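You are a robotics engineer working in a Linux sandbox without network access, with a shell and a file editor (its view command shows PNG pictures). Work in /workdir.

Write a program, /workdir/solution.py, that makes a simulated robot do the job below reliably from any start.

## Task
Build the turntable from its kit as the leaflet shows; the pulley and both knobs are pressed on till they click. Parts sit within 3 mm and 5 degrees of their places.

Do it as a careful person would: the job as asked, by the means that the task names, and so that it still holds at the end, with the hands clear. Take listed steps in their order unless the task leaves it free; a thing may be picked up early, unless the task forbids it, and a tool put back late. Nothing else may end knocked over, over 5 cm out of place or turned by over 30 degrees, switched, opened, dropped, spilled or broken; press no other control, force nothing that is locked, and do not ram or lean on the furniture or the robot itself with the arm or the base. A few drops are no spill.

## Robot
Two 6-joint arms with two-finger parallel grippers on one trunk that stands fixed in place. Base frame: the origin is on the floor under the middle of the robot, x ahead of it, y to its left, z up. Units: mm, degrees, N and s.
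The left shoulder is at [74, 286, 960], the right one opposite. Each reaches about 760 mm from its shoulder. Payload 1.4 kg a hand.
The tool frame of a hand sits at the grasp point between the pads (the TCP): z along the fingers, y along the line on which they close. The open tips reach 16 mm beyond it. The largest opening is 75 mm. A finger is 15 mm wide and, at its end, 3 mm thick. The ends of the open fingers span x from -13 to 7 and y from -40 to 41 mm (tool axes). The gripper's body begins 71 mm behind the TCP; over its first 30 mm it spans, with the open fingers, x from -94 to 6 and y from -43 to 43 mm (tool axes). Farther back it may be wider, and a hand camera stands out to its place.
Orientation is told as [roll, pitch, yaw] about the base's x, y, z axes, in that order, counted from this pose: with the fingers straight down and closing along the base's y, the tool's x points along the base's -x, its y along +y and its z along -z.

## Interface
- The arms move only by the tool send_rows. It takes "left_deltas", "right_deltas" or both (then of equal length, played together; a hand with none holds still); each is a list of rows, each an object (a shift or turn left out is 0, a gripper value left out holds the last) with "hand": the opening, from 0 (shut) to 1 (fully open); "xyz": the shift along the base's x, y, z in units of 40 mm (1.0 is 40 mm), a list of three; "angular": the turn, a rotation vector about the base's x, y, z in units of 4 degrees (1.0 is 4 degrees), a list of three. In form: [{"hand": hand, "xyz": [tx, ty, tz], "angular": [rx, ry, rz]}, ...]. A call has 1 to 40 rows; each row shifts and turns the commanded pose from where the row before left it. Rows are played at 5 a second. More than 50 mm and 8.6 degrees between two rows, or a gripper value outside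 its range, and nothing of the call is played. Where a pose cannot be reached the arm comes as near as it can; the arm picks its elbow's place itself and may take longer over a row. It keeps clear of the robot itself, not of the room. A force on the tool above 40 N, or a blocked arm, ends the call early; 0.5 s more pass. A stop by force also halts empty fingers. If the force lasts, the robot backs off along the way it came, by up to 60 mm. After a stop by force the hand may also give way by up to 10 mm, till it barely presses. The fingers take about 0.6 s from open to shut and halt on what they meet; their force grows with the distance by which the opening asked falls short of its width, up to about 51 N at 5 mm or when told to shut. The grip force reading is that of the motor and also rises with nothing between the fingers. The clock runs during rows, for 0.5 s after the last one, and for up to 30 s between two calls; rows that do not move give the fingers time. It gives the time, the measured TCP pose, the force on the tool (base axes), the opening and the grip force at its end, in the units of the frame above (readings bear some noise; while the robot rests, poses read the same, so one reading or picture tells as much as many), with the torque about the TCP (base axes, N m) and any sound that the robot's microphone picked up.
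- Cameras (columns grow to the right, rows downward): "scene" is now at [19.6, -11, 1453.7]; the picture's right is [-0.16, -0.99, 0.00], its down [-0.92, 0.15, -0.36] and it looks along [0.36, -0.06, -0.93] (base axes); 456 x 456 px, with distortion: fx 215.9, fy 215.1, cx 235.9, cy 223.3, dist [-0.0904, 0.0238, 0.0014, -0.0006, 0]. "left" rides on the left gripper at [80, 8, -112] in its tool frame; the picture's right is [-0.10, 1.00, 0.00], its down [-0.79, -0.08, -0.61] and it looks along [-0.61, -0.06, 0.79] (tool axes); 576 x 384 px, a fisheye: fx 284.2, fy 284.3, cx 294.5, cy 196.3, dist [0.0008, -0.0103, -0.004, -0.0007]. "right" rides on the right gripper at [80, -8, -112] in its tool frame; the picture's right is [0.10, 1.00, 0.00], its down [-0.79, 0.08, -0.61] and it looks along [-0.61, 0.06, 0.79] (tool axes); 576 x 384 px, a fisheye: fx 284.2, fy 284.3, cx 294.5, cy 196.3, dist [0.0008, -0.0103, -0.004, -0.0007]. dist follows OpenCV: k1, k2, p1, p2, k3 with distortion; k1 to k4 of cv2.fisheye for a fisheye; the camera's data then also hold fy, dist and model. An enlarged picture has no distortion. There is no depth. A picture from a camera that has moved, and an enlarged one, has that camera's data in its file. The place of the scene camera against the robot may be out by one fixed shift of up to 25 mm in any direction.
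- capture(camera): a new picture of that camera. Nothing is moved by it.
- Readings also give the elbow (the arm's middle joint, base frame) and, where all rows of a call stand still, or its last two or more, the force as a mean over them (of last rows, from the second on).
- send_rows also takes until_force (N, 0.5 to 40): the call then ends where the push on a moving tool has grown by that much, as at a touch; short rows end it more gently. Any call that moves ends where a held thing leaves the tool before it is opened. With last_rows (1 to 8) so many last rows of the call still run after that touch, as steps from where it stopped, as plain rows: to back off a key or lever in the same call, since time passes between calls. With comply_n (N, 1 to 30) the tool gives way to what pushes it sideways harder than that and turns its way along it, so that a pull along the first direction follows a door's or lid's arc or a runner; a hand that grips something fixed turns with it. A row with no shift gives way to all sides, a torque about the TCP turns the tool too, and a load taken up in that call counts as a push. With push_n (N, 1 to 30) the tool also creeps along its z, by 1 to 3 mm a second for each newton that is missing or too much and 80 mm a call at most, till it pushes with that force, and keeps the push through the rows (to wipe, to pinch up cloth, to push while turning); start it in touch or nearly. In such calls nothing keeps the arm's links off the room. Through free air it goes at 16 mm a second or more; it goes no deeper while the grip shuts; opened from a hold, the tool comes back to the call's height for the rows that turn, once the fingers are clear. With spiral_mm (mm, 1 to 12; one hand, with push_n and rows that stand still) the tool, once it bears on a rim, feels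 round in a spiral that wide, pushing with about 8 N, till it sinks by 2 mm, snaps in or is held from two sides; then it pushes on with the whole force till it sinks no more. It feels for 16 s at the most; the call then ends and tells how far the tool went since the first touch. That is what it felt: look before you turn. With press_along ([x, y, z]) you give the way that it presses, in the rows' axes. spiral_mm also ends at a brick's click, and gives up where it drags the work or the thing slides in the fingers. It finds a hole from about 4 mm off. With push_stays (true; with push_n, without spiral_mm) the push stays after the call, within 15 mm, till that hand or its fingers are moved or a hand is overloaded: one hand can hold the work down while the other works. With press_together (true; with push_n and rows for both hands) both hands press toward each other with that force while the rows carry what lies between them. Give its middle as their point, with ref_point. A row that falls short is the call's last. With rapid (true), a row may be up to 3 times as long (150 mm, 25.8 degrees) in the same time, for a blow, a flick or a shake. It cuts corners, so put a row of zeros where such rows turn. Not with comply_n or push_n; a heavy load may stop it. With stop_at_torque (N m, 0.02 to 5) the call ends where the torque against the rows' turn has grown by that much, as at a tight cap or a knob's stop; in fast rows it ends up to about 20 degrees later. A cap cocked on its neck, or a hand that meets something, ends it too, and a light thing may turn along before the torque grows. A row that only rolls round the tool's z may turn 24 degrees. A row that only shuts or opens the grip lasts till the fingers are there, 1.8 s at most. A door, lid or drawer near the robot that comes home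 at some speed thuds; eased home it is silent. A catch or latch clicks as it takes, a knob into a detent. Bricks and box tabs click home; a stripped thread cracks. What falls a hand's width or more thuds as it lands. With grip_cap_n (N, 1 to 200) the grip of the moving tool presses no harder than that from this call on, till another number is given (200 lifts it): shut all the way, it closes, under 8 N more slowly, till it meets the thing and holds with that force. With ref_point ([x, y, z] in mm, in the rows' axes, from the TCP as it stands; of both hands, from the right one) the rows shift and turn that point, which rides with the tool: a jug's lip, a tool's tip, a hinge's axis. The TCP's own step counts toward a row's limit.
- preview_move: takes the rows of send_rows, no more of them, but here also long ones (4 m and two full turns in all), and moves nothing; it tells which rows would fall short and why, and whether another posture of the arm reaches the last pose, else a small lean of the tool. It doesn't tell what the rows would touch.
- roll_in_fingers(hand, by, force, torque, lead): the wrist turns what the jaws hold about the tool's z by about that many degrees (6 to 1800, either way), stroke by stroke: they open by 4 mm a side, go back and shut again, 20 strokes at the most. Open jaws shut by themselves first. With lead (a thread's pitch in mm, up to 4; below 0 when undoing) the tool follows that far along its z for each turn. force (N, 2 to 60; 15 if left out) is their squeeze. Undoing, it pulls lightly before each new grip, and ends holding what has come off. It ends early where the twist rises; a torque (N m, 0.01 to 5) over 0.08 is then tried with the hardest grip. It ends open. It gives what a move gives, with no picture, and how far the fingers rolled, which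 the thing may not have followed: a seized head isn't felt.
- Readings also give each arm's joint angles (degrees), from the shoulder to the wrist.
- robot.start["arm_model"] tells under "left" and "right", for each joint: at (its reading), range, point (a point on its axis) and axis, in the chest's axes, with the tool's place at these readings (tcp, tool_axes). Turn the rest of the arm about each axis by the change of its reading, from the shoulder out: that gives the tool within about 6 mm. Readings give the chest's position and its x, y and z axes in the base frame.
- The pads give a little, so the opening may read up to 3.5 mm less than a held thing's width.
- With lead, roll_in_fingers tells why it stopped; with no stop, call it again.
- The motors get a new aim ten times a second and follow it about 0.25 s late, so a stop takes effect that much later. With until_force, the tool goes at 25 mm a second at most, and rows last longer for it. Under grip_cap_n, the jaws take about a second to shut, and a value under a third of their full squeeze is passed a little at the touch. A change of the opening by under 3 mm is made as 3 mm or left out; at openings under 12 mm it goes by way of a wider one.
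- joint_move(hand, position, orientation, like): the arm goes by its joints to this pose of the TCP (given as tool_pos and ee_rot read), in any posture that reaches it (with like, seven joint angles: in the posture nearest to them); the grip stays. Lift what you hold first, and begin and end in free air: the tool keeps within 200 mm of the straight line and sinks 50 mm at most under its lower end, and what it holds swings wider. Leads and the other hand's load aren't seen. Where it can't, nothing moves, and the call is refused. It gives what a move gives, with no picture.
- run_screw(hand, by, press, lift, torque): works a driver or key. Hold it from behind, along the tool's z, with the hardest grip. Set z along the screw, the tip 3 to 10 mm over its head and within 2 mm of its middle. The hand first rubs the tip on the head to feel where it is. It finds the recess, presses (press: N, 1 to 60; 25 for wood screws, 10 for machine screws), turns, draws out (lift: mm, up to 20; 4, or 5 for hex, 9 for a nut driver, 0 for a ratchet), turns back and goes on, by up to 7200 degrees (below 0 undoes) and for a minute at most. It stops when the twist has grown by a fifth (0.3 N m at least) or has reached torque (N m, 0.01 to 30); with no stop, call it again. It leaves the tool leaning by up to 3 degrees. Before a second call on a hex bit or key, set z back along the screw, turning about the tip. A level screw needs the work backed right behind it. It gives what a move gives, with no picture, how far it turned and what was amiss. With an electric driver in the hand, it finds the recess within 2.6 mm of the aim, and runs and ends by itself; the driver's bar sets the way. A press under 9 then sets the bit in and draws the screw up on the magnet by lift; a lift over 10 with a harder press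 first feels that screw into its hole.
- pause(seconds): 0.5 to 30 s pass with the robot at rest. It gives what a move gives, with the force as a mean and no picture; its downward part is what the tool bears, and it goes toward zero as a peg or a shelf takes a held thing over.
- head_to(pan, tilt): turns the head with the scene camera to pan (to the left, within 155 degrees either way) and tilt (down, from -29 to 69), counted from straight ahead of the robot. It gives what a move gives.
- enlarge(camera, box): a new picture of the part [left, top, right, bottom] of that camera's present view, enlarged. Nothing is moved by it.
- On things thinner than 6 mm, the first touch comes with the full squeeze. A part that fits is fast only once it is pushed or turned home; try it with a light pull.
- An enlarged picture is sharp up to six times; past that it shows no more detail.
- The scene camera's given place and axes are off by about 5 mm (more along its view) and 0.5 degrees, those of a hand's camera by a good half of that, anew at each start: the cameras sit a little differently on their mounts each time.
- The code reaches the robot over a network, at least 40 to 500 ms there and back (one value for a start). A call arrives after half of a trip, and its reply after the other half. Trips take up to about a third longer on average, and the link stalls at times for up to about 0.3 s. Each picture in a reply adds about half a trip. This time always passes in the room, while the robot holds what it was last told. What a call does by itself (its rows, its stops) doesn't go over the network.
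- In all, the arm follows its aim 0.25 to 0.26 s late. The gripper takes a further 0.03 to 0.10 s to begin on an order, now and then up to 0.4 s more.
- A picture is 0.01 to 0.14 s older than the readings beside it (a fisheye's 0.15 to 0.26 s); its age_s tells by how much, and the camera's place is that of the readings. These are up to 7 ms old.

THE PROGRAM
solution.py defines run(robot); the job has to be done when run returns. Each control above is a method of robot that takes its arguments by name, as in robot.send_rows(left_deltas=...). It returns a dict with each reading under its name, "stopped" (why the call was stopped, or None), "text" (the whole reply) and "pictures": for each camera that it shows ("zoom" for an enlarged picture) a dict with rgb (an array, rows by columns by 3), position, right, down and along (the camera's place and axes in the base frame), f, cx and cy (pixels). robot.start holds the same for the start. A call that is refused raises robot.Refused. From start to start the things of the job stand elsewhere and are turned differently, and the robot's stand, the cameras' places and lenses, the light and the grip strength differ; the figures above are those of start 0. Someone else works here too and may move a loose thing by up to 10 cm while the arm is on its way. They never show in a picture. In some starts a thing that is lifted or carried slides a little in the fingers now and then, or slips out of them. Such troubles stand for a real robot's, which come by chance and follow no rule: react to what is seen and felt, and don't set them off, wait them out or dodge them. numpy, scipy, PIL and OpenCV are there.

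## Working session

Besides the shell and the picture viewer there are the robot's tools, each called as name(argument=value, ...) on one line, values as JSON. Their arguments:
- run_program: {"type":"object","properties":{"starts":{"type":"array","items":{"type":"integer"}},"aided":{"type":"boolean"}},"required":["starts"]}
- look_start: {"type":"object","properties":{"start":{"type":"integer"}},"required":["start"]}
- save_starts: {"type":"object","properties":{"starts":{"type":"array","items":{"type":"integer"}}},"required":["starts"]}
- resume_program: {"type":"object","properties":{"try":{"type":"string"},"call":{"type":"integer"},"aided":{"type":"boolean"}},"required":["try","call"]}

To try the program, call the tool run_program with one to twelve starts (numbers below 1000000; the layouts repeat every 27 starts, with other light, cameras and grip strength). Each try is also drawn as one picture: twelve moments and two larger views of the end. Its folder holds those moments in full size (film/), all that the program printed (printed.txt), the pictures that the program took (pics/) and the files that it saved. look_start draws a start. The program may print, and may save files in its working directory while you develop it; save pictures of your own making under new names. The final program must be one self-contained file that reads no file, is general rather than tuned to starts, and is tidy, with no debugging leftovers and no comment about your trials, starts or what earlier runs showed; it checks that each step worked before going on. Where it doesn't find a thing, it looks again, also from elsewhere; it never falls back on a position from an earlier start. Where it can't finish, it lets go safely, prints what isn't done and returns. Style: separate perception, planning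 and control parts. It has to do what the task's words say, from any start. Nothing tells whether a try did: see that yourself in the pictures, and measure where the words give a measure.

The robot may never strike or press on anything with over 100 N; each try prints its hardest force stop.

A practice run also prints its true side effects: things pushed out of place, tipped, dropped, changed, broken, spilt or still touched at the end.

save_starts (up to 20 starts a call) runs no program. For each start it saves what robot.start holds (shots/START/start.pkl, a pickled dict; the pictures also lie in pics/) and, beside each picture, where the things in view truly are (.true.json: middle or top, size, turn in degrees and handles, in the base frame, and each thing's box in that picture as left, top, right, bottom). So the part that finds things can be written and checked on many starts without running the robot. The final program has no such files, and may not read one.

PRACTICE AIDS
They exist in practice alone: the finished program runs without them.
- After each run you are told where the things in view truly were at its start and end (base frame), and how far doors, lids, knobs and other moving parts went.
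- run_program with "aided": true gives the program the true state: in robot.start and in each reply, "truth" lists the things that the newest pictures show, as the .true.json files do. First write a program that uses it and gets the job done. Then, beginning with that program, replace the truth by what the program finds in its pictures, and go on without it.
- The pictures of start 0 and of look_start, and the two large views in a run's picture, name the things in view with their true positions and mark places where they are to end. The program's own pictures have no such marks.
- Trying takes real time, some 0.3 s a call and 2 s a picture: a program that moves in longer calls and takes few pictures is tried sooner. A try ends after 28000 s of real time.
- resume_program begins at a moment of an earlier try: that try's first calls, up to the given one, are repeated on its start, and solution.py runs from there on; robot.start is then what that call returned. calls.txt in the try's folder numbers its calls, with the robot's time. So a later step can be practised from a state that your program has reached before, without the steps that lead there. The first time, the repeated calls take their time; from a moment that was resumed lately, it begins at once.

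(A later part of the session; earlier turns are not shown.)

```bash
cd /workdir && cat src/l_job.py src/z_run.py src/h_eyes.py exp/dev.py
```

```text
# ============================================================================
# The job
# ============================================================================

class Builder:
    """Builds the turntable step by step, as the leaflet shows."""

    TRIES = 14          # for each part, counting stops on the way
    SEARCH_RADIUS = 85

    def __init__(self, robot):
        self.robot, self.bench = Link(robot), Bench()
        self.scene = SceneCamera(self.robot, self.bench)
        self.hands = {side: Hand(self.robot, side, self.bench) for side in ARM_ROOTS}
        self.router = None

    def build(self):
        """Fit the parts in their order, as far as that works, and get the hands clear."""
        for seat in BUILD_ORDER:
            if not self.fit(seat):
                break
            print(f"{seat.label}: fitted")
        for _ in range(3):
            try:
                self.clear_hands()
                break
            except Setback as setback:
                print(setback)
        left = [seat.label for seat in BUILD_ORDER if seat.label not in self.bench.fitted]
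        print("Not done: " + ", ".join(left) if left else "The turntable is built.")

    def fit(self, seat):
        in_doubt, spots = False, self.spots()
        self.bench.refuted = []
        for _ in range(self.TRIES):
            try:
                if in_doubt or not self.loose(seat):
                    self.take_stock()
                    in_doubt = False
                if not (self.loose(seat) or self.search(seat, spots)):
                    print(f"{seat.label}: can't be found")
                    break
                if self.deliver(seat, self.take(seat)):
                    return True
            except Setback as setback:
                print(f"{seat.label}: {setback}")
                in_doubt = True
        return False

    def loose(self, seat):
        return [part for part in self.bench.loose if part.name == seat.kind]

    def use(self, side):
        """That hand, with the other one out of its way."""
        for other in set(self.hands) - {side}:
            self.hands[other].park()
        return self.hands[side]

    def clear_hands(self):
        """Put down what is held, and take both arms aside."""
        for side, hand in self.hands.items():
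            if self.bench.trunk:
                hand.withdraw()
            if hand.arm.part:
                where = self.router.next_place(side, hand.arm.held, hand.arm.width, to_seat=False)[0]
                where = hand.taken_from if where is None else where
                hand.carry(shifted(where, HOVER * Z))
                hand.set_down(where)
            hand.park()

    def take_stock(self):
        """Look over the whole table; the first time, also tie the arms to what is seen."""
        self.clear_hands()
        if not any(self.scene.survey(pan) for pan in (0, 12, -12)):
            raise Setback("the plinth can't be found")
        if not self.bench.trunk:
            self.bench.trunk = Thing(TRUNK, self.scene.base @ pose(None, self.robot.start["chest position"]), "trunk")
            for hand in self.hands.values():
                hand.model.base = self.scene.base
        for side, hand in self.hands.items():
            if not hand.calibrated:
                self.use(side).calibrate()
                self.bench.trunk.pose[:2, 3] += (hand.model.root - apply(self.bench.trunk.pose, ARM_ROOTS[side]))[:2] / 2

    def spots(self):
        """Places to look at: twice over the table, the second time with an open mind."""
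        for _ in range(2):
            yield from spots_to_search(self.bench, self.scene.eye, self.SEARCH_RADIUS)
            self.bench.refuted = []

    def search(self, seat, spots):
        """Look at one spot after the other with the hands' cameras; returns whether a part for the seat turned up."""
        for spot in spots:
            ways = {side: lookout(hand.model, hand.camera.mount, spot, self.bench.obstacles())
                    for side, hand in self.hands.items()}
            side = min(ways, key=lambda name: ways[name][0])
            if np.isfinite(ways[side][0]):
                hand = self.use(side)
                hand.travel(ways[side][1])
                hand.camera.locate(4000)
                hand.camera.search(spot, self.SEARCH_RADIUS)
            if self.loose(seat):
                return True
        return False

    def take(self, seat):
        """Pick up the part that is easiest to bring to the seat; returns the hand that holds it."""
        models = {side: hand.model for side, hand in self.hands.items()}
        routers = {part: Router(seat.kind, self.bench.place_of(seat), seat.entry - seat.home + HOVER, models,
                                self.bench.obstacles(part)) for part in self.loose(seat)}

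        def plan(choice):
            return routers[choice].first_leg(choice, {side: each.arm.hand for side, each in self.hands.items()})

        part, hand = min(routers, key=lambda choice: plan(choice).cost), None
        self.router, leg = routers[part], plan(part)
        for _ in range(4):
            part.pose = leg.part
            if np.isinf(leg.cost):
                self.bench.refute(part)
                raise Setback(f"the {part.name} can't be gripped where it seems to be")
            if hand is self.hands[leg.side] and angle_of(part.pose @ leg.grip @ inverse(hand.arm.hand)) < 25:
                hand.pick(part, leg)
                return hand
            hand = self.use(leg.side)
            if not hand.approach(part, leg):
                self.bench.refute(part)
                raise Setback(f"the {part.name} isn't where it was seen")
            leg = plan(part)
        raise Setback(f"the {part.name} looks different from each side")

    def deliver(self, seat, hand):
        """Take the held part to its seat or to a stop on the way; returns whether it is fitted."""
        arm, part = hand.arm, hand.arm.part
        for _ in range(3):
            held = arm.held
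            where, at_seat = self.router.next_place(arm.side, held, arm.width)
            where = hand.taken_from if where is None else where
            hand.carry(shifted(where, (HOVER + at_seat * (seat.entry - seat.home)) * Z))
            if norm((arm.held - held)[:3, 3]) < 1.5 and angle_of(arm.held @ inverse(held)) < 3:
                break
        if not at_seat:
            if not hand.set_down(where):
                raise Setback(f"the {part.name} isn't where it was set down")
            return False
        try:
            hand.insert(seat, where)
        except Slip as slip:
            print(f"{seat.label}: {slip}")
        brought_home = arm.part is part
        hand.release(part)
        sits = hand.check_fit(part, where)
        if sits is None and not brought_home:
            raise Setback(f"the {part.name} isn't in its seat")
        if not (self.robot.clicked if seat.clicks else sits is not False):
            print(f"{seat.label}: doesn't sit right")
            return False
        part.pose = where
        self.bench.loose.remove(part)
        self.bench.fitted[seat.label] = part
        return True


def run(robot):
    Builder(robot).build()


# ============================================================================
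# Perception: the robot's cameras, and what is known of the bench
# ============================================================================

MADE_OUT = 0.4      # the least share of a part's edges that a close-up has to bear out


class Bench:
    """What is known of the things on the table."""

    def __init__(self):
        self.plinth = self.leaflet = self.trunk = None
        self.loose, self.refuted = [], []
        self.fitted = {}

    def things(self, but=None):
        return [t for t in (*FIXTURES, self.leaflet, self.plinth, *self.fitted.values(), *self.loose) if t is not but]

    def obstacles(self, but=None):
        return [TABLE, BEYOND, self.trunk] + self.things(but)[1:]

    def host(self, seat):
        return self.plinth if seat.host == "plinth" else self.fitted[seat.host]

    def place_of(self, seat, host=None):
        point = apply((host or self.host(seat)).pose, (*seat.at, 0))
        return pose(self.plinth.pose[:3, :3], (*point[:2], seat.home))

    def missing(self):
        """The kinds of the parts that are still to be fitted and whose places aren't known."""
        kinds = [seat.kind for seat in BUILD_ORDER if seat.label not in self.fitted]
        for part in self.loose:
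            kinds.remove(part.name)
        return kinds

    def refute(self, part):
        self.loose.remove(part)
        self.refuted.append(part)

    def move_plinth(self, plinth):
        for part in self.fitted.values():
            part.pose = plinth.pose @ inverse(self.plinth.pose) @ part.pose
        self.plinth = plinth


class SceneCamera:
    """Takes stock of the whole table."""

    TILE = 0.36     # the side of an enlarged picture, as a share of the focal length

    def __init__(self, robot, bench):
        self.robot, self.bench = robot, bench
        self.base = None        # the robot's base frame in the world

    def picture(self, pan):
        """A sharp view of the table with its pose in the world, or None where the board isn't found."""
        self.robot.head_to(pan=pan, tilt=69)
        wide = View(self.robot.capture(camera="scene")["pictures"]["scene"])
        find_board(wide)
        view = stitch([View(self.robot.enlarge(camera="scene", box=box)["pictures"]["zoom"]) for box in self._boxes(wide)])
        view.pose = wide.pose
        for _ in range(4):
            if locate_camera([view], FIXTURES, spread(4, 0.5, 10), np.zeros(3), step=10, tries=6000).score > 0.55:
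                break
        fit = locate_camera([view], FIXTURES, spread(2, 0.3), np.zeros(3), step=6)
        return view if fit.score > 0.3 else None

    def _boxes(self, wide):
        corners = [(x, y, z) for x in TABLE_AREA[:, 0] for y in 1.04 * TABLE_AREA[:, 1] for z in (TABLE_Z, 40)]
        local = apply(inverse(wide.pose), corners)
        flat = local[:, :2] / local[:, 2:]
        low, high, half = flat.min(0), flat.max(0), self.TILE / 2
        counts = np.ceil((high - low) / (0.96 * self.TILE)).astype(int)
        for y, x in product(*(np.linspace(low[k] + half, high[k] - half, counts[k]) for k in (1, 0))):
            sides = wide.pixels_of(np.array([(x - half, y, 1), (x, y - half, 1), (x + half, y, 1), (x, y + half, 1)]))
            yield np.clip(sides[range(4), [0, 1, 0, 1]], 0, (wide.width, wide.height) * 2).tolist()

    def survey(self, pan=0):
        """Find the plinth and the loose parts anew; returns whether the plinth was found."""
        bench, view = self.bench, self.picture(pan)
        search = view and Search(view)
        plinth = search and search.plinth(bench.plinth, bench.fitted.values())
        if not plinth:
            return False
        seen = view.pose @ inverse(view.told)
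        upright = turn(Z, yaw_of(seen))
        self.base = pose(upright, -upright @ (*inverse(seen)[:2, 3], BOARD_HEIGHT))
        self.eye = view.eye
        self.view = view  # DEV
        bench.move_plinth(plinth)
        bench.leaflet = find_leaflet(view)
        guesses = bench.loose + [Thing(SHAPES["rest"], pose(turn(Z, 90), (*REST_HOLDER, 0)), "rest")]
        bench.loose = []
        bench.loose = search.parts(bench.missing(), bench.things(), guesses, bench.refuted)
        return True


class HandCamera:
    """Finds where a hand truly is, and measures parts from close by."""

    def __init__(self, robot, arm, bench):
        self.robot, self.arm, self.bench = robot, arm, bench
        self.mount = inverse(arm.read) @ View(robot.start["pictures"][arm.side]).told
        self.wide = None

    def calibrate(self, doubt):
        """Find how the camera sits on the hand, by the open fingers."""
        self._capture()
        views = [self.wide, self.close_up(apply(self.arm.hand, (0, 0, -5)), 55)]
        for view in views:
            view.pose, view.covered = self.mount, None
        fingers = Thing(finger_edges(self.arm.gap), np.eye(4), "fingers")
        if locate_camera(views, [fingers], spread(doubt, 0.2), np.array([5, 0, 14]), step=1.5, tries=4000).score > 0.5:
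            self.mount = self.wide.pose

    def locate(self, tries=1500):
        """Correct the arm's model by the board and the plinth; returns how well they fit the picture."""
        arm, landmarks = self.arm, FIXTURES + [self.bench.plinth]
        self._capture()
        others = [thing for thing in self.bench.things() if thing not in landmarks]
        fit = locate_camera([self.wide], landmarks, 1.3 * arm.model.doubt(arm.posture), arm.hand[:3, 3], others,
                            tries=tries, step=4)
        self.before = arm.hand  # DEV
        if fit.score > 0.25:
            variance = 4 * fit.error + np.diag([0.1, 0.1, 0.1, 0.02, 0.02, 0.02]) ** 2
            arm.model.learn(arm.posture, self.wide.pose @ inverse(self.mount), variance)
        self._place(self.wide)
        return fit.score

    def close_up(self, point, radius):
        """An enlarged view of what lies within the radius of a point."""
        wide = self.wide
        half = np.clip(wide.focal[0] * np.arctan(radius / norm(point - wide.eye)), 48, 150)
        middle = np.clip(wide.project(point), half, (wide.width - half, wide.height - half))
        box = np.concatenate([middle - half, middle + half]).tolist()
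        return self._place(View(self.robot.enlarge(camera=self.arm.side, box=box)["pictures"]["zoom"]))

    def search(self, spot, radius):
        """Look for the missing parts round a spot."""
        bench, area = self.bench, spot[:2] + np.array([[-radius], [radius]])
        search = Search(self.close_up(spot, radius + 15), area)
        bench.loose += search.parts(bench.missing(), bench.things(), (), bench.refuted)

    def inspect(self, part):
        """Make sure of a loose part whose pose is roughly known, and correct it; returns whether it is there."""
        views, others = self._views_of(part, 22), self.bench.things(part)
        guesses = [righted(part)] if part.pose[2, 2] > 0.99 else [righted(part), part]
        if part.pose[2, 2] < 0.5 and part.shape.radius < 50:
            guesses.append(upended(part))
        depth = np.concatenate([6 * unit(part.middle - part.seen_from), np.zeros(3)])
        fits = [refit(views, guess, np.column_stack([pose_doubt(guess, 2, 100 / part.shape.radius), depth]), others,
                      tries=3000) for guess in guesses]
        score, found = max(fits, key=lambda fit: fit[0])
        if score > 0.35:
            part.pose = found.pose
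        return score > 0.35 and self.track(part, views)

    def track(self, part, views=None):
        """Follow up a loose part whose pose is nearly known; returns whether it is there."""
        views, others = views or self._views_of(part, 12), self.bench.things(part)
        score, found = refit(views, part, pose_doubt(part, 1, 30 / part.shape.radius), others)
        standing = stand(found, self.wide.eye)
        if standing:
            doubt = spread(0.6, 0, 0, 0.5 * (part.name in SYMMETRY))
            flat_score, standing = refit(views, standing, doubt, others)
            if flat_score > score - 0.08:
                score, found = flat_score, standing
        if score > MADE_OUT:
            part.pose = found.pose
        return score > MADE_OUT

    def measure_held(self):
        """Find how the held part sits in the fingers; returns whether it was made out."""
        arm, part = self.arm, self.arm.part
        views, pivot = self._views_of(part, 8), apply(arm.hand, PINCH)
        doubt = np.kron(np.eye(2), arm.hand[:3, :3]) * (0.6, 0.4, 0.6, 0.6, 1.2, 0.6)
        score, found = refit(views, part, doubt, self.bench.things(part), pivot=pivot, tries=500)
        for swivel in (0, 15, -15, 30, -30):
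            guess = part.moved(turned_about(np.eye(4), turn(arm.hand[:3, 1], swivel), pivot))
            slid = refit(views, guess, doubt * (5, 1, 5, 1, 5, 1), self.bench.things(part), pivot=pivot, tries=4000)
            if slid[0] > score + 0.04:
                score, found = slid
            if score > 0.55:
                break
        if score > MADE_OUT:
            part.pose, arm.held = found.pose, inverse(arm.hand) @ found.pose
        return score > MADE_OUT

    def find_seat(self, seat):
        """The pose that a part has in its seat, by the pin or hole as it now stands; None if that isn't there."""
        host = self.bench.host(seat)
        point = self.bench.place_of(seat)[:3, 3] + (seat.entry - seat.home - 4) * Z
        score, found = refit([self.close_up(point, 28)], host, spread(0.7, 0, 0), self.bench.things(host), pivot=point)
        if score > MADE_OUT:
            return self.bench.place_of(seat, found)
        plinth = self.bench.plinth
        support = Outline(self.wide, [plinth], self.bench.things(plinth), 4).support()
        return self.bench.place_of(seat) if support.sum() >= 0.25 * len(support) else None

    def measure_fitted(self, part):
        """Find how a part sits that has been let go in its seat; returns whether it was made out."""
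        doubt = spread(1.2, 30 / part.shape.radius, 2.5, 0.7 * (part.name in SYMMETRY))
        score, found = refit(self._views_of(part, 8), part, doubt, self.bench.things(part), tries=4000)
        if score > 0.5:
            part.pose = found.pose
        return score > 0.5

    def _views_of(self, part, margin):
        if part.shape.radius > 60:
            return [self.wide, self.close_up(apply(part.pose, 8 * Z), 35 + margin)]
        return [self.close_up(part.middle, part.shape.radius + margin)]

    def _capture(self):
        self.wide = self._place(View(self.robot.capture(camera=self.arm.side)["pictures"][self.arm.side]))

    def _place(self, view):
        arm, gap = self.arm, self.arm.gap
        if arm.part:
            arm.part.pose = arm.hand @ arm.held
        view.pose = arm.hand @ self.mount
        view.covered = lambda seen, points: fingers_hide(gap, self.mount[:3, 3],
                                                         apply(self.mount @ inverse(seen.pose), points))
        return view


def refit(views, thing, doubt, others, **options):
    """How well a thing fits the views at its best pose nearby, and the thing there."""
    fit = Fit(views, [thing], doubt, others, slack=1.5, **options)
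    return fit.score * min(1, fit.count / 30), thing.moved(fit.motion)


def stand(thing, eye):
    """The thing upright on the table, the board or the plinth if it nearly stands so, else None."""
    upright = righted(thing)
    drop = min((level - upright.pose[2, 3] for level in (TABLE_Z, 0, DECK_Z)), key=abs)
    if abs(drop) > 3.5 or angle_between(thing.pose[:3, 2], Z) > 8:
        return None
    ray = unit(thing.middle - eye)
    return upright.moved(pose(None, drop * (ray / ray[2] if ray[2] < -0.3 else Z)))


# ---- development wrapper ----
import pickle, time, traceback, sys
np.set_printoptions(precision=1, suppress=True, linewidth=200)
class Log:
    def __init__(self, robot):
        self.r=robot; self.start=robot.start; self.Refused=robot.Refused; self.log=[('start',{},self.strip(robot.start))]; self.last=robot.start
    def strip(self, r):
        r=dict(r); r['pictures']={c:{k:v for k,v in p.items() if k!='rgb'} for c,p in r.get('pictures',{}).items()}; return r
    def __getattr__(self, n):
        def f(**k):
            r=getattr(self.r,n)(**k); self.log.append((n,k,self.strip(r)))
            for c,p in r.get('pictures',{}).items(): p['id']=(len(self.log)-1,c)
            if 'left_tool_pos' in r: self.last=r
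            extra={a:b for a,b in r.items() if a not in self.start and 'mean' not in a and 'allow a turn' not in a and a not in('truth','stops so far') and 'stopped in' not in a}
            if r['stopped'] or 'heard' in r or (extra and n=='send_rows'): say('!!',(r['stopped'] or '')[:75],*extra.values())
            return r
        return f
LOG=None; FITS=[]; STACK=[]; MARK=[0]
def say(*a): print('%4d %4.0f'%(len(LOG.log)-1,LOG.last['clock']),*a,flush=True)
def wrap_method(cls,name,after=None):
    inner=getattr(cls,name)
    def f(self,*a,**k):
        STACK.append(name); n=len(FITS); t=time.process_time()
        try: r=inner(self,*a,**k)
        finally: STACK.pop()
        if after: after(self,r,FITS[n:],time.process_time()-t,*a)
        return r
    setattr(cls,name,f)
_vi=View.__init__
def _view(self,p): _vi(self,p); self.id=p.get('id')
View.__init__=_view
_fi=Fit.__init__
def _fit(self,views,things,doubt,others=(),pivot=None,**k):
    _fi(self,views,things,doubt,others,pivot,**k)
    if 'survey' not in STACK and 'search' not in STACK and CAM:
        c=CAM[0]
        FITS.append(dict(n=len(FITS),what=STACK[-1] if STACK else '',stack=list(STACK),views=[(v.id,v.pose) for v in views],things=[(t.name,t.pose) for t in things],others=[(t.name,t.pose) for t in others],doubt=doubt,pivot=pivot,k=k,motion=self.motion,score=self.score,count=self.count,error=self.error,gap=c.arm.gap,mount=c.mount,side=c.arm.side,hand=c.arm.hand))
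Fit.__init__=_fit
CAM=[]
wrap_method(HandCamera,'_place',lambda s,*a: CAM.__setitem__(slice(None),[s]))
def sc(F): return '#%d '%F[0]['n']+','.join('%.2f'%f['score'] for f in F)+'/%d'%F[-1]['count'] if F else ''
def tl(p): return '%s t%.1f'%(p[:3,3],angle_between(p[:3,2],Z))
def hd(h): return '%s ax%s'%(h[:3,3],np.degrees([np.arctan2(h[0,2],-h[2,2]),np.arcsin(h[1,2])]))
wrap_method(SceneCamera,'survey',lambda s,r,F,t,*a: say('survey',r,'%.0fs'%t,tl(s.bench.plinth.pose),'%.1f'%yaw_of(s.bench.plinth.pose),'; '.join('%s %s t%.0f %.2f'%(p.name,p.middle.round().astype(int),angle_between(p.pose[:3,2],Z),getattr(p,'merit',0)) for p in s.bench.loose),'MISSING',s.bench.missing()) if r else say('survey failed'))
wrap_method(HandCamera,'calibrate',lambda s,r,F,t,*a: say('  mount',sc(F),s.mount[:3,3]))
wrap_method(HandCamera,'locate',lambda s,r,F,t,*a: say('    loc',sc(F),s.arm.hand[:3,3],'d',(s.arm.hand-s.before)[:3,3],'%.1f'%angle_of(s.arm.hand@inverse(s.before)),'F',s.arm.force,'gap',s.arm.gap))
wrap_method(HandCamera,'inspect',lambda s,r,F,t,p,*a: say('  inspect',r,sc(F),p.name,tl(p.pose)))
wrap_method(HandCamera,'track',lambda s,r,F,t,p,*a: say('    track',r,sc(F),tl(p.pose),'free',tl(F[0]['motion']@F[0]['things'][0][1])))
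wrap_method(HandCamera,'measure_held',lambda s,r,F,t,*a: say('    held',sc(F),hd(s.arm.held),'at',tl(s.arm.part.pose)))
wrap_method(HandCamera,'find_seat',lambda s,r,F,t,seat: say('  seat',sc(F),r[:3,3],(r-s.bench.place_of(seat))[:2,3]))
wrap_method(HandCamera,'measure_fitted')
wrap_method(Router,'first_leg',lambda s,r,F,t,w,*a: say('  leg',s.kind,r.side,hd(inverse(r.grip)),'lean %.0f'%angle_between((r.part@r.grip)[:3,2],-Z),'cost %.1f'%r.cost,'b',s.breadth,'%.1fs'%t))
wrap_method(Router,'next_place',lambda s,r,F,t,side,held,*a: say('  next',r[0] is not None and tl(r[0])+' lean %.0f'%angle_between((r[0]@inverse(held))[:3,2],-Z),r[1],'%.1fs'%t))
wrap_method(Hand,'travel',lambda s,r,F,t,*a: plan_path.lack>1 and say('  travel LACK %.1f'%plan_path.lack))
wrap_method(Hand,'_line_up',lambda s,r,F,t,w: say('  lined',(s.arm.part.pose-w)[:3,3],np.degrees(turn_vector((s.arm.part.pose@inverse(w))[:3,:3])),len([f for f in F if f['what']=='locate'])))
wrap_method(Hand,'_lower',lambda s,r,F,t,w,h: say('  lower to %.1f at'%(h-w[2,3]),(s.arm.part.pose-w)[:3,3],np.degrees(turn_vector((s.arm.part.pose@inverse(w))[:3,:3])),'F',s.arm.force,'CLICK' if s.robot.clicked else ''))
wrap_method(Hand,'_press',lambda s,r,F,t: say('  press',r,'F',s.arm.force,'over',(s.arm.read-s.arm.aim)[:3,3]))
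wrap_method(Hand,'check_fit',lambda s,r,F,t,p,w: say('  check',p.name,r,sc([f for f in F if f['what']!='locate']),(p.pose-w)[:3,3],'%.1f'%angle_of(p.pose@inverse(w))))
wrap_method(HandCamera,'search',lambda s,r,F,t,spot,*a: say('  SEARCH',spot,'%.0fs'%t,'; '.join('%s %s t%.0f %.2f'%(p.name,p.middle.round().astype(int),angle_between(p.pose[:3,2],Z),p.merit) for p in s.bench.loose if norm(p.seen_from-s.wide.eye)<1),'MISSING',s.bench.missing()))
wrap_method(Arm,'feel_in',lambda s,r,F,t,*a: say('  SPIRAL'))
wrap_method(Arm,'grip',lambda s,r,F,t,*a: say('  grip',s.gap,LOG.last[s.side+'_gripper_force'],hd(s.held)))
for _n in ('pick','set_down','insert','approach'): wrap_method(Hand,_n)
_se=Setback.__init__
def _setback(s,*a): Exception.__init__(s,*a); say('SETBACK',*a)
Setback.__init__=_setback
_run=run
def run(robot):
    global LOG
    LOG=Log(robot); t=time.process_time()
    try: _run(LOG)
    except Exception: traceback.print_exc(file=sys.stdout)
    finally:
        pickle.dump((LOG.log,FITS),open('log.pkl','wb'))
        say('cpu %.0f'%(time.process_time()-t)); print(' '*3000)
```

```bash
cd /workdir && cat src/d_kit.py src/e_fit.py
```

```text
# ============================================================================
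# The kit. The world frame lies in the middle of the kit board's top, with x
# away from the robot. A part's frame lies at its foot, with z along its axis.
# ============================================================================

BOARD_HALF = np.array([190.0, 440.0])
TABLE_Z = -9.0
DECK_SIZE = (300, 230)
DECK_Z = 40.0       # the top of the plinth
SOCKET_Z = 22.0     # the floor of its holes

CENTRE_HOLE, MOTOR_HOLE, PILLAR_HOLE, REST_HOLE = (-35, -12), (-110, 85), (108, 62), (108, -20)
TONE_SHAFT, VOLUME_SHAFT, IDLER_POST = (-128, -92), (72, -92), (-107, 60)
PILLAR_HOLDER, REST_HOLDER, SPINDLE_HOLDER = (15, -200), (15, -270), (-130, -270)
TAIL_PIN = (0, 31)


def pin(width, low, high, chamfer, tip, at=(0, 0)):
    return [rod(width, low, high - chamfer, "steel", at=at, rims=BOTTOM),
            rod(width, high - chamfer, high, "steel", top=tip, at=at, rims=TOP)]


def peg(width, high, material):
    return [rod(width - 3, 0, 1.5, material, top=width, rims=BOTTOM), rod(width, 1.5, high, material, rims=TOP)]


def cap(width, seam, high, socket, material):
    """A press-on cap: a sleeve with a socket, and a lid."""
    return [rod(width, 0, seam, material, holes=[bore(socket, 0, seam - 1, rims=BOTTOM)]),
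            rod(width, seam, high - 0.4, material, rims=TOP)]


def make_board():
    x, y = BOARD_HALF - 6
    corners = [(-x, -y, 0), (x, -y, 0), (x, y, 0), (-x, y, 0)]
    grid = [((-x, k, 0), (x, k, 0)) for k in range(-400, 401, 50)]
    grid += [((k, -y, 0), (k, y, 0)) for k in range(-150, 151, 50)]
    return Shape([block(2 * BOARD_HALF, TABLE_Z, -1, "pine", rims=TOP)],
                 [(corners[k - 1], corners[k]) for k in range(4)], grid)


def make_plinth():
    holes = [bore(width, SOCKET_Z, DECK_Z, at, TOP)
             for width, at in ((23, CENTRE_HOLE), (33, MOTOR_HOLE), (17, PILLAR_HOLE))]
    holes.append(block((17, 11.2), SOCKET_Z, DECK_Z, None, REST_HOLE, rims=TOP))
    solids = [block(DECK_SIZE, 10, DECK_Z, "wood", holes=holes, rims=TOP)]
    for at in (TONE_SHAFT, VOLUME_SHAFT):
        solids += [rod(14, DECK_Z, 41.7, "steel", at=at), *pin(5.9, 41.7, 52, 2.1, 3.6, at)]
    return Shape(solids + [rod(11.9, DECK_Z, 58, "brass", at=IDLER_POST), *pin(6, 58, 76.2, 3, 3, IDLER_POST)])


BOARD = make_board()
PLINTH = make_plinth()
HOLDERS = Shape([
    block((36, 36), 0, 18, "pine", PILLAR_HOLDER, [bore(17.8, 0, 18, PILLAR_HOLDER, TOP)]),
    block((30, 36), 0, 18, "pine", REST_HOLDER, [block((11.8, 17.8), 0, 18, None, REST_HOLDER, rims=TOP)]),
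    block((36, 36), 0, 24, "pine", SPINDLE_HOLDER, [bore(9.6, 0, 24, SPINDLE_HOLDER, TOP)])])

SHAPES = {
    "bearing": Shape([*peg(22, 18, "brass"), rod(32, 18, 30, "brass", holes=[bore(8.5, 18, 30, rims=TOP)])]),
    "motor": Shape([*peg(32, 30, "blue"), rod(28.7, 30, 33.6, "steel"), *pin(5, 33.6, 46, 1.5, 3.2)]),
    "spindle": Shape([rod(7.9, 0, 21.2, "steel"), rod(27.9, 21.2, 25, "steel"), *pin(6.9, 25, 68, 3.4, 3.5)]),
    "pulley": Shape(cap(16, 13.9, 17, 5.7, "brass")),
    "knob": Shape(cap(24, 12.2, 15.8, 6.7, "cream")),
    "idler": Shape([rod(32, 0, 11, "green", holes=[bore(6.8, 0, 11)])]),
    "platter": Shape([rod(170, 0, 14, "steel", holes=[bore(151.4, 0, 14)]),
                      rod(30, 0, 14, "steel", holes=[bore(7.8, 0, 14)]),
                      *[block((66, 12), 0, 13.4, "steel", (44, 0), frame=pose(turn(Z, 90 * k))) for k in range(4)]]),
    "mat": Shape([rod(164, 0, 3, "cork", holes=[bore(8, 0, 3, rims=BOTTOM)]),
                  rod(38, 3, 15, "red", holes=[bore(8, 3, 15, rims=TOP)])]),
    "rest": Shape([block((16, 10), 0, 18, "black"), block((22, 14), 18, 56, "black"),
                   *[block((5, 14), 56, 68, "black", (x, 0), rims=TOP) for x in (-8.5, 8.5)]]),
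    "pillar": Shape([*peg(16, 18, "steel"), rod(28, 18, 52, "steel"), *pin(8, 52, 74, 3, 4.1)]),
    "tone arm": Shape([rod(24, 0, 18, "black", holes=[bore(8.7, 0, 18)]),
                       rod(9, -130, -11.5, "steel", frame=pose(turn(X, -90), (0, 0, 8.8))),
                       block((16, 30), 0, 6.5, "black", (0, 26)), *pin(6, 6.5, 24.3, 3, 3, TAIL_PIN),
                       block((17.5, 38), 10.5, 14.5, "black", (0, -149)),
                       block((13.5, 22), 0, 10.5, "red", (0, -153)),
                       block((15.5, 5), 12.5, 14.5, "black", (16.5, -154))]),
    "weight": Shape([rod(48, 0, 8, "black", holes=[bore(8, 0, 8, rims=BOTTOM)]), rod(29.8, 8, 25.4, "black")]),
    "ring": Shape([rod(26, 0, 14, "grey", holes=[bore(6.8, 0, 14)])]),
}

SYMMETRY = {"platter": 90, "rest": 180, "tone arm": 360}        # the other parts are round
TWO_SIDED = ("idler", "ring", "platter")
LYING_TILT = {"bearing": 73, "spindle": 104, "weight": 117}     # the other parts lie level

# A seat: where on its host a part goes, the heights of the part's foot when it is home and when it first
# touches, and whether it clicks.
Seat = namedtuple("Seat", "label kind host at home entry clicks", defaults=[False])
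BUILD_ORDER = [
    Seat("bearing", "bearing", "plinth", CENTRE_HOLE, 22, 40),
    Seat("motor", "motor", "plinth", MOTOR_HOLE, 22, 40),
    Seat("spindle", "spindle", "bearing", (0, 0), 30.8, 52),
    Seat("pulley", "pulley", "motor", (0, 0), 55.8, 68, True),
    Seat("tone knob", "knob", "plinth", TONE_SHAFT, 41.7, 52, True),
    Seat("volume knob", "knob", "plinth", VOLUME_SHAFT, 41.7, 52, True),
    Seat("idler", "idler", "plinth", IDLER_POST, 58, 76),
    Seat("platter", "platter", "spindle", (0, 0), 56, 99),
    Seat("mat", "mat", "spindle", (0, 0), 70, 99),
    Seat("rest", "rest", "plinth", REST_HOLE, 22, 40),
    Seat("pillar", "pillar", "plinth", PILLAR_HOLE, 22, 40),
    Seat("tone arm", "tone arm", "pillar", (0, 0), 74, 96),
    Seat("weight", "weight", "spindle", (0, 0), 85, 99),
    Seat("ring", "ring", "tone arm", TAIL_PIN, 80.5, 98.3),
]

LEAFLET_LEAN = pose(turn(Y, 25))
LEAFLET = Shape([block((4, 424), 0, 300, "paper", (2, 0), frame=LEAFLET_LEAN)])

# Brightness, red less green, and green less blue, in logarithms against the board's green.
COLOURS = {
    "black": ((-2.4, -0.5), (0.02, 0.18), (-0.32, -0.1)),
    "blue": ((-2.0, 0.2), (-0.6, -0.03), (-0.8, -0.32)),
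    "brass": ((-1.6, 0.9), (0.08, 0.8), (0.42, 1.2)),
    "cork": ((-0.5, 0.7), (0.18, 0.42), (0.08, 0.33)),
    "cream": ((0.05, 1.2), (0.03, 0.17), (-0.26, -0.02)),
    "green": ((-1.8, 0.6), (-0.7, -0.22), (0.05, 0.45)),
    "grey": ((-1.8, 1.0), (0.02, 0.14), (-0.32, -0.12)),
    "red": ((-2.0, 0.6), (0.5, 1.8), (-0.35, 0.1)),
    "steel": ((-1.0, 1.2), (0.0, 0.14), (-0.33, -0.12)),
    "wood": ((-0.6, 0.5), (0.2, 0.45), (-0.14, 0.1)),
    "gleaming brass": ((0.45, 1.4), (0.03, 0.25), (-0.05, 0.6)),
}
MIRRORING = ("steel", "grey", "brass")


# ============================================================================
# Perception: fitting shapes to the edges in pictures
# ============================================================================

class Thing:
    """A shape at a pose."""

    def __init__(self, shape, where, name=None):
        self.shape, self.pose, self.name = shape, where, name
        self.seen_from = None

    @property
    def middle(self):
        return apply(self.pose, self.shape.middle)

    @property
    def top(self):
        return apply(self.pose, self.shape.skin)[:, 2].max()

    def moved(self, motion):
        return Thing(self.shape, motion @ self.pose, self.name)

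    def hides(self, eye, points, grow):
        back = inverse(self.pose)
        return self.shape.hides(apply(back, eye), apply(back, points), grow)

    def distance(self, points):
        return self.shape.distance(apply(inverse(self.pose), points))


class Outline:
    """The edges of some things that show in a view, as points with their normals in the picture."""

    def __init__(self, view, things, others=(), step=5.0):
        columns = []
        for index, thing in enumerate(things):
            eye = apply(inverse(thing.pose), view.eye)
            spacing = step * max(norm(eye - thing.shape.middle), 100) / view.focal[0]
            spacing = 2 ** (round(2 * np.log2(max(spacing, thing.shape.radius / 130))) / 2)
            points, tangents, thin = thing.shape.edges(eye, spacing)
            points, tangents = apply(thing.pose, points), tangents @ thing.pose[:3, :3].T
            keep = np.flatnonzero(view.holds(view.project(points), 3)
                                  & (unit(points - view.eye) @ view.pose[:3, 2] > 0.53))
            for other in [*things, *others]:
                if other is not thing and len(keep):
                    keep = keep[~other.hides(view.eye, points[keep], -0.3)]
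            if view.covered is not None and len(keep):
                keep = keep[~view.covered(view, points[keep])]
            columns.append((points[keep], tangents[keep], thin[keep], np.full(len(keep), index)))
            columns[-1] += (thing.shape.run_ids[keep],)  # DEV
        self.run_ids = np.concatenate([c[4] for c in columns]); columns = [c[:4] for c in columns]  # DEV
        self.view = view
        self.points, tangents, self.thin, self.owners = (np.concatenate(column) for column in zip(*columns))
        self.pixels = view.project(self.points)
        self.normals = unit(view.project(self.points + 0.05 * tangents) - self.pixels)[:, ::-1] * (1, -1)

    def slopes(self, pivot):
        """How far each edge moves across itself for a shift (mm) and a turn (degrees) about the pivot."""
        shift = np.stack([((self.view.project(self.points + 0.01 * axis) - self.pixels) * self.normals).sum(1)
                          for axis in (X, Y, Z)], 1) / 0.01
        return np.hstack([shift, np.radians(np.cross(self.points - pivot, shift))])

    def matches(self, reach, count):
        """The strongest edges of the picture across each point: their offsets and how sure they are."""
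        offsets = np.arange(-reach - 1, reach + 2)
        pixels = self.pixels[:, None] + offsets[None, :, None] * self.normals[:, None]
        power = self.view.edge_strength(pixels, self.normals[:, None])
        if self.thin.any():
            power[self.thin] = self.view.edge_strength(pixels[self.thin], self.normals[self.thin, None], True)
        level = np.sqrt(power * self.view.holds(pixels, 1))
        before, here, after = level[:, :-2], level[:, 1:-1], level[:, 2:]
        peaks = np.where((here > before) & (here >= after), here, 0)
        places = offsets[1:-1] + 0.5 * (after - before) / np.maximum(2 * here - before - after, 1e-6)
        best = np.argsort(-peaks, axis=1)[:, :count]
        peaks, places = np.take_along_axis(peaks, best, 1), np.take_along_axis(places, best, 1)
        return np.where(peaks > 0, places, 0), peaks ** 2 / (peaks ** 2 + 1)

    def support(self, slack=1.0):
        """For each point, how well the picture bears its edge out, from 0 to 1."""
        places, trust = self.matches(int(2 * slack + 1), 2)
        return (trust * np.exp(-0.5 * (places / slack) ** 2)).max(1, initial=0)


def twist(values, pivot):
    """The motion for a shift (mm) and a turn (degrees) about a pivot."""
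    return shifted(turned_about(np.eye(4), turn_by(np.radians(values[3:])), pivot), values[:3])


def spread(shift, tilt, lift=None, spin=None, axes=np.eye(3)):
    """How far a pose may be off (mm, degrees); lift and spin are along and about the third of the axes."""
    sizes = [shift, shift, shift if lift is None else lift, tilt, tilt, tilt if spin is None else spin]
    return np.kron(np.eye(2), axes) * sizes


class Fit:
    """The rigid motion of some things that makes their edges meet those of the views best."""

    def __init__(self, views, things, doubt, others=(), pivot=None, tries=1500, step=5.0, slack=1.0):
        self.pivot = things[0].middle if pivot is None else pivot
        self.motion, self.score, self.count, self.error = np.eye(4), 0.0, 0, doubt @ doubt.T
        state = np.zeros(doubt.shape[1])
        for stage in range(0 if tries else 1, 4):
            self.outlines = [Outline(view, [t.moved(self.motion) for t in things], others, step) for view in views]
            self.count = sum(len(o.points) for o in self.outlines)
            if self.count < 8:
                return
            if stage == 3:
                break
            slopes = [o.slopes(apply(self.motion, self.pivot)) @ doubt for o in self.outlines]
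            sways = [np.linalg.norm(s, axis=1) for s in slopes]
            if stage == 0:
                found = [o.matches(int(np.clip(2.5 * np.median(s) if len(s) else 0, 5, 70)), 7)
                         for o, s in zip(self.outlines, sways)]
            else:
                found = [o.matches(7 if stage == 1 else 3, 3) for o in self.outlines]
            slopes, sways = np.vstack(slopes), np.concatenate(sways)
            places, trust = (np.vstack(column) for column in zip(*found))
            places = places + (slopes @ state)[:, None]
            if stage == 0:
                state = self._search(slopes, places, trust, np.maximum(0.16 * sways, 1.2), tries)
            else:
                widths = (2.4, 1.7, 1.2, 1.2) if stage == 1 else (1.2, 0.9, 0.8, 0.8)
                state, firmness = self._settle(state, slopes, places, trust, np.outer(widths, np.ones(len(sways))))
                self.error = doubt @ np.linalg.inv(firmness) @ doubt.T
            self.motion = twist(doubt @ state, self.pivot)
        self.surprise = norm(state)
        self.score = float(np.concatenate([o.support(slack) for o in self.outlines]).mean())

    def _search(self, slopes, places, trust, width, tries):
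        """Try many motions on a part of the edges, and settle the most promising of them."""
        some = np.arange(len(slopes))[::max(1, len(slopes) // 300)]
        states = np.random.default_rng(0).normal(size=(tries, slopes.shape[1])) * np.linspace(0, 1.7, tries)[:, None] ** 0.5
        grid = np.arange(-72, 73, dtype=np.float32)
        gaps = (grid - places[some, :, None].astype(np.float32)) / width[some, None, None].astype(np.float32)
        table = (trust[some, :, None] / (1 + gaps * gaps)).max(1)
        cells = np.clip(np.rint(states @ slopes[some].T) + 72, 0, 144).astype(int)
        merits = table[np.arange(len(some)), cells].mean(1)
        widths = [np.maximum(width * share, 1.0) for share in (1.3, 1, 1, 0.7, 0.5, 0.35, 0.25, 0.17, 0.1)]
        best, best_merit = None, -np.inf
        for _ in range(5):
            first = states[np.argmax(merits)]
            merits[np.median(np.abs((states - first) @ slopes[some[::6]].T) / width[some[::6]], axis=1) < 1] = -1
            state = self._settle(first, slopes[some], places[some], trust[some], [w[some] for w in widths])[0]
            gaps = (places - (slopes @ state)[:, None]) / np.maximum(0.25 * width, 1.0)[:, None]
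            merit = (trust * np.exp(-0.5 * gaps ** 2)).max(1).mean() - 0.002 * state @ state
            if merit > best_merit:
                best, best_merit = state, merit
        return best

    @staticmethod
    def _settle(state, slopes, places, trust, widths):
        """Least squares with soft matches that are narrowed step by step."""
        for width in widths:
            gaps = places - (slopes @ state)[:, None]
            shares = trust * np.exp(-0.5 * (gaps / width[:, None]) ** 2)
            shares = shares / ((shares.sum(1) + 0.25) * (0.7 * width) ** 2)[:, None]
            firmness = slopes.T @ (slopes * shares.sum(1)[:, None]) + np.eye(len(state))
            state = state + np.linalg.solve(firmness, slopes.T @ (shares * gaps).sum(1) - state)
        return state, firmness


def locate_camera(views, things, doubt, pivot, others=(), **options):
    """Correct the pose of views from one camera by things whose places are known."""
    fit = Fit(views, things, doubt, others, pivot, **options)
    for view in views:
        view.pose = inverse(fit.motion) @ view.pose
    return fit
```

```bash
cd /workdir && cat tools/lib.py tools/sh.sh tools/ev.sh tools/dev.sh; cat src/a_geometry.py | grep -n "^def \|^[A-Z]"
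```

```text
import glob,os,json,pickle,sys,time
for _f in sorted(glob.glob('/workdir/src/[a-y]_*.py')):
    exec(compile(open(_f).read(),_f,'exec'))
from mont import mont
np.set_printoptions(precision=2,suppress=True,linewidth=170)
def loadpic(f):
    p=json.load(open(f[:-4]+'.json')); p['rgb']=cv2.imread(f)[...,::-1]; return p
def loadview(f): return View(loadpic(f))
def save(name,rgb): cv2.imwrite('/workdir/v/'+name+'.png',np.ascontiguousarray(rgb[...,::-1]) if rgb.ndim==3 else rgb)
def truth(s):
    T={}
    for c in ['scene','left','right']:
        for t in json.load(open(f'/workdir/shots/{s%27}/pics/000_{c}.true.json'))['things']:
            T[(t['name'],tuple(t['centre']))]=t
    return list(T.values())
def draw(view,things,others=(),scale=1,step=3,crop=None,img=None):
    o=Outline(view,things,others,step); sup=o.support()
    im=view.rgb if img is None else img; off=np.zeros(2)
    if crop is not None:
        c=np.rint(view.project(things[0].middle) if np.isscalar(crop) else crop[:2]).astype(int); h=crop if np.isscalar(crop) else crop[2]
        im=cv2.getRectSubPix(im,(2*h+1,2*h+1),(float(c[0]),float(c[1]))); off=c-h
    im=cv2.resize(im,None,fx=scale,fy=scale,interpolation=cv2.INTER_CUBIC)
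    for p,s in zip(o.pixels,sup):
        q=(p-off+0.5)*scale-0.5
        cv2.circle(im,(int(q[0]*16),int(q[1]*16)),10,(0,255,255) if s>0.4 else (255,0,255),-1,cv2.LINE_AA,4)
    return im
def find_board_dev(v,s):
    B=np.array([t for t in truth(s) if 'board' in t['name']][0]['centre'],float); B[2]=759
    v.pose=shifted(v.told,-B)
    P=[t for t in truth(s) if 'plinth' in t['name']][0]
    pl=Thing(PLINTH,pose(turn(Z,P['yaw']),[P['centre'][0]-B[0],P['centre'][1]-B[1],0]),'plinth')
    base=[Thing(BOARD,np.eye(4)),Thing(HOLDERS,np.eye(4))]
    f=locate_camera([v],base,spread(12,0.5),np.zeros(3),[pl],step=10,tries=4000)
    f=locate_camera([v],base,spread(2,0.3),np.zeros(3),[pl],step=6)
    return B,pl,base,f
def rd(r,h): return pose(Rotation.from_euler('xyz',r[h+'_ee_rot'],degrees=True).as_matrix()@FINGERS_DOWN,r[h+'_tool_pos'])
def plot(E,labels=(),size=(1700,250),lim=None):
    E=np.array(E,float).reshape(len(E),-1); W,H=size; im=np.full((H,W,3),255,np.uint8); lo,hi=(E.min(),E.max()) if lim is None else lim
    fy=lambda y:H-8-(y-lo)/(hi-lo+1e-9)*(H-16); xs=np.linspace(30,W-5,len(E)); st=10**np.floor(np.log10((hi-lo)/1.5+1e-9))
    for y in np.arange(np.ceil(lo/st)*st,hi+1e-9,st): cv2.line(im,(0,int(fy(y))),(W,int(fy(y))),(210,210,210)); cv2.putText(im,'%g'%round(y,4),(0,int(fy(y))),0,.35,(0,0,0))
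    for k in range(E.shape[1]): cv2.polylines(im,[np.c_[xs,fy(E[:,k])].astype(np.int32)],False,[(220,0,0),(0,160,0),(0,0,255),(0,0,0),(200,0,200),(0,170,170)][k%6],1,cv2.LINE_AA)
    for i,t in labels: cv2.putText(im,str(t),(int(xs[i]),10),0,.35,(0,0,0)); cv2.line(im,(int(xs[i]),0),(int(xs[i]),H),(230,230,230))
    return im
def short(n): return 'tone arm' if n=='tone arm' else 'idler' if 'idler' in n else n.split()[-1]
def mosaic(d): return stitch([loadview(f) for f in sorted(glob.glob(f'/workdir/runs/{d}/pics/*zoom.png'))[:10]])
class Run:
    def __init__(s,d):
        s.d=d=glob.glob(f'/workdir/runs/{d}')[-1]; calls=[l.split() for l in open(d+'/calls.txt') if l.strip()]
        s.pic=dict(zip([int(c[0]) for c in calls if c[3] in('capture','enlarge')],sorted([f for f in glob.glob(d+'/pics/*.png') if '/000_' not in f],key=lambda f:int(os.path.basename(f).split('_')[0]))))
        if os.path.exists(d+'/log.pkl'): s.log,s.fits=pickle.load(open(d+'/log.pkl','rb'))
    def im(s,c): return cv2.imread(s.pic[c])[...,::-1].copy()
    def things(s,L): return [Thing({'board':BOARD,'holders':HOLDERS,'plinth':PLINTH,'leaflet':LEAFLET,**SHAPES}[n],p,n) for n,p in L]
    def fit(s,n):
        f=s.fits[n]; V=[]
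        for (c,_),p in f['views']:
            v=loadview(s.pic[c]); v.pose=p; v.covered=lambda seen,pts,f=f: fingers_hide(f['gap'],f['mount'][:3,3],apply(f['mount']@inverse(seen.pose),pts)); V.append(v)
        return f,V,s.things(f['things']),s.things(f['others'])
    def draw(s,n,k=-1,before=False):
        f,V,T,O=s.fit(n); im=draw(V[k],T if before else [t.moved(f['motion']) for t in T],O,step=6); cv2.putText(im,'%s #%d %s %.2f'%(s.d.split('/')[-1],n,f['what'],f['score']),(4,18),0,.6,(255,255,0),2); return im
# log lines of calls a..b: sh tools/sh.sh 012_start5 a b [exclude regex] [width]
awk -v a=$2 -v b=$3 '$1+0>=a && $1+0<=b' /workdir/runs/$1/printed.txt | grep -vE "stops so far|${4:-^XX}" | sed -E 's/ +/ /g; s/\[ /[/g; s/ \]/]/g' | cut -c1-${5:-150}
# events of runs: sh tools/ev.sh 012
cd /workdir; for d in runs/$1*; do echo "== $d"; grep -E "SETBACK|!!|SPIRAL|LACK|Error|Traceback|File |Not done|built|sit right|be found|cpu|survey.*MISSING \['" $d/printed.txt | grep -vE "!! +snap$|stops so far|first touch|it sank|!! +\[" | sed -E 's/survey True.*MISSING/survey MISSING/; s/ +/ /g' | cut -c1-${2:-100} | uniq -f2 -c | sed -E 's/^ +1 //; s/^ +([0-9]+) /\1x/' | head -${3:-22}; done
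cd /workdir; cat src/[a-z]_*.py exp/dev.py > solution.py; python3 -c "import solution"
14:X, Y, Z = np.eye(3)
17:def unit(v):
22:def norm(v):
26:def turn(axis, degrees):
31:def turn_by(vector):
36:def turn_vector(rotation):
40:def angle_of(rotation):
44:def angle_between(a, b):
48:def align(a, b):
56:def pose(rotation=None, position=(0, 0, 0)):
64:def inverse(p):
72:def apply(p, points):
76:def shifted(p, shift):
82:def turned_about(p, rotation, point):
87:def between(a, b, share):
93:def yaw_of(p):
97:def wrap(degrees, period=360):
101:FINGERS_DOWN = np.diag([-1.0, 1.0, -1.0])
```

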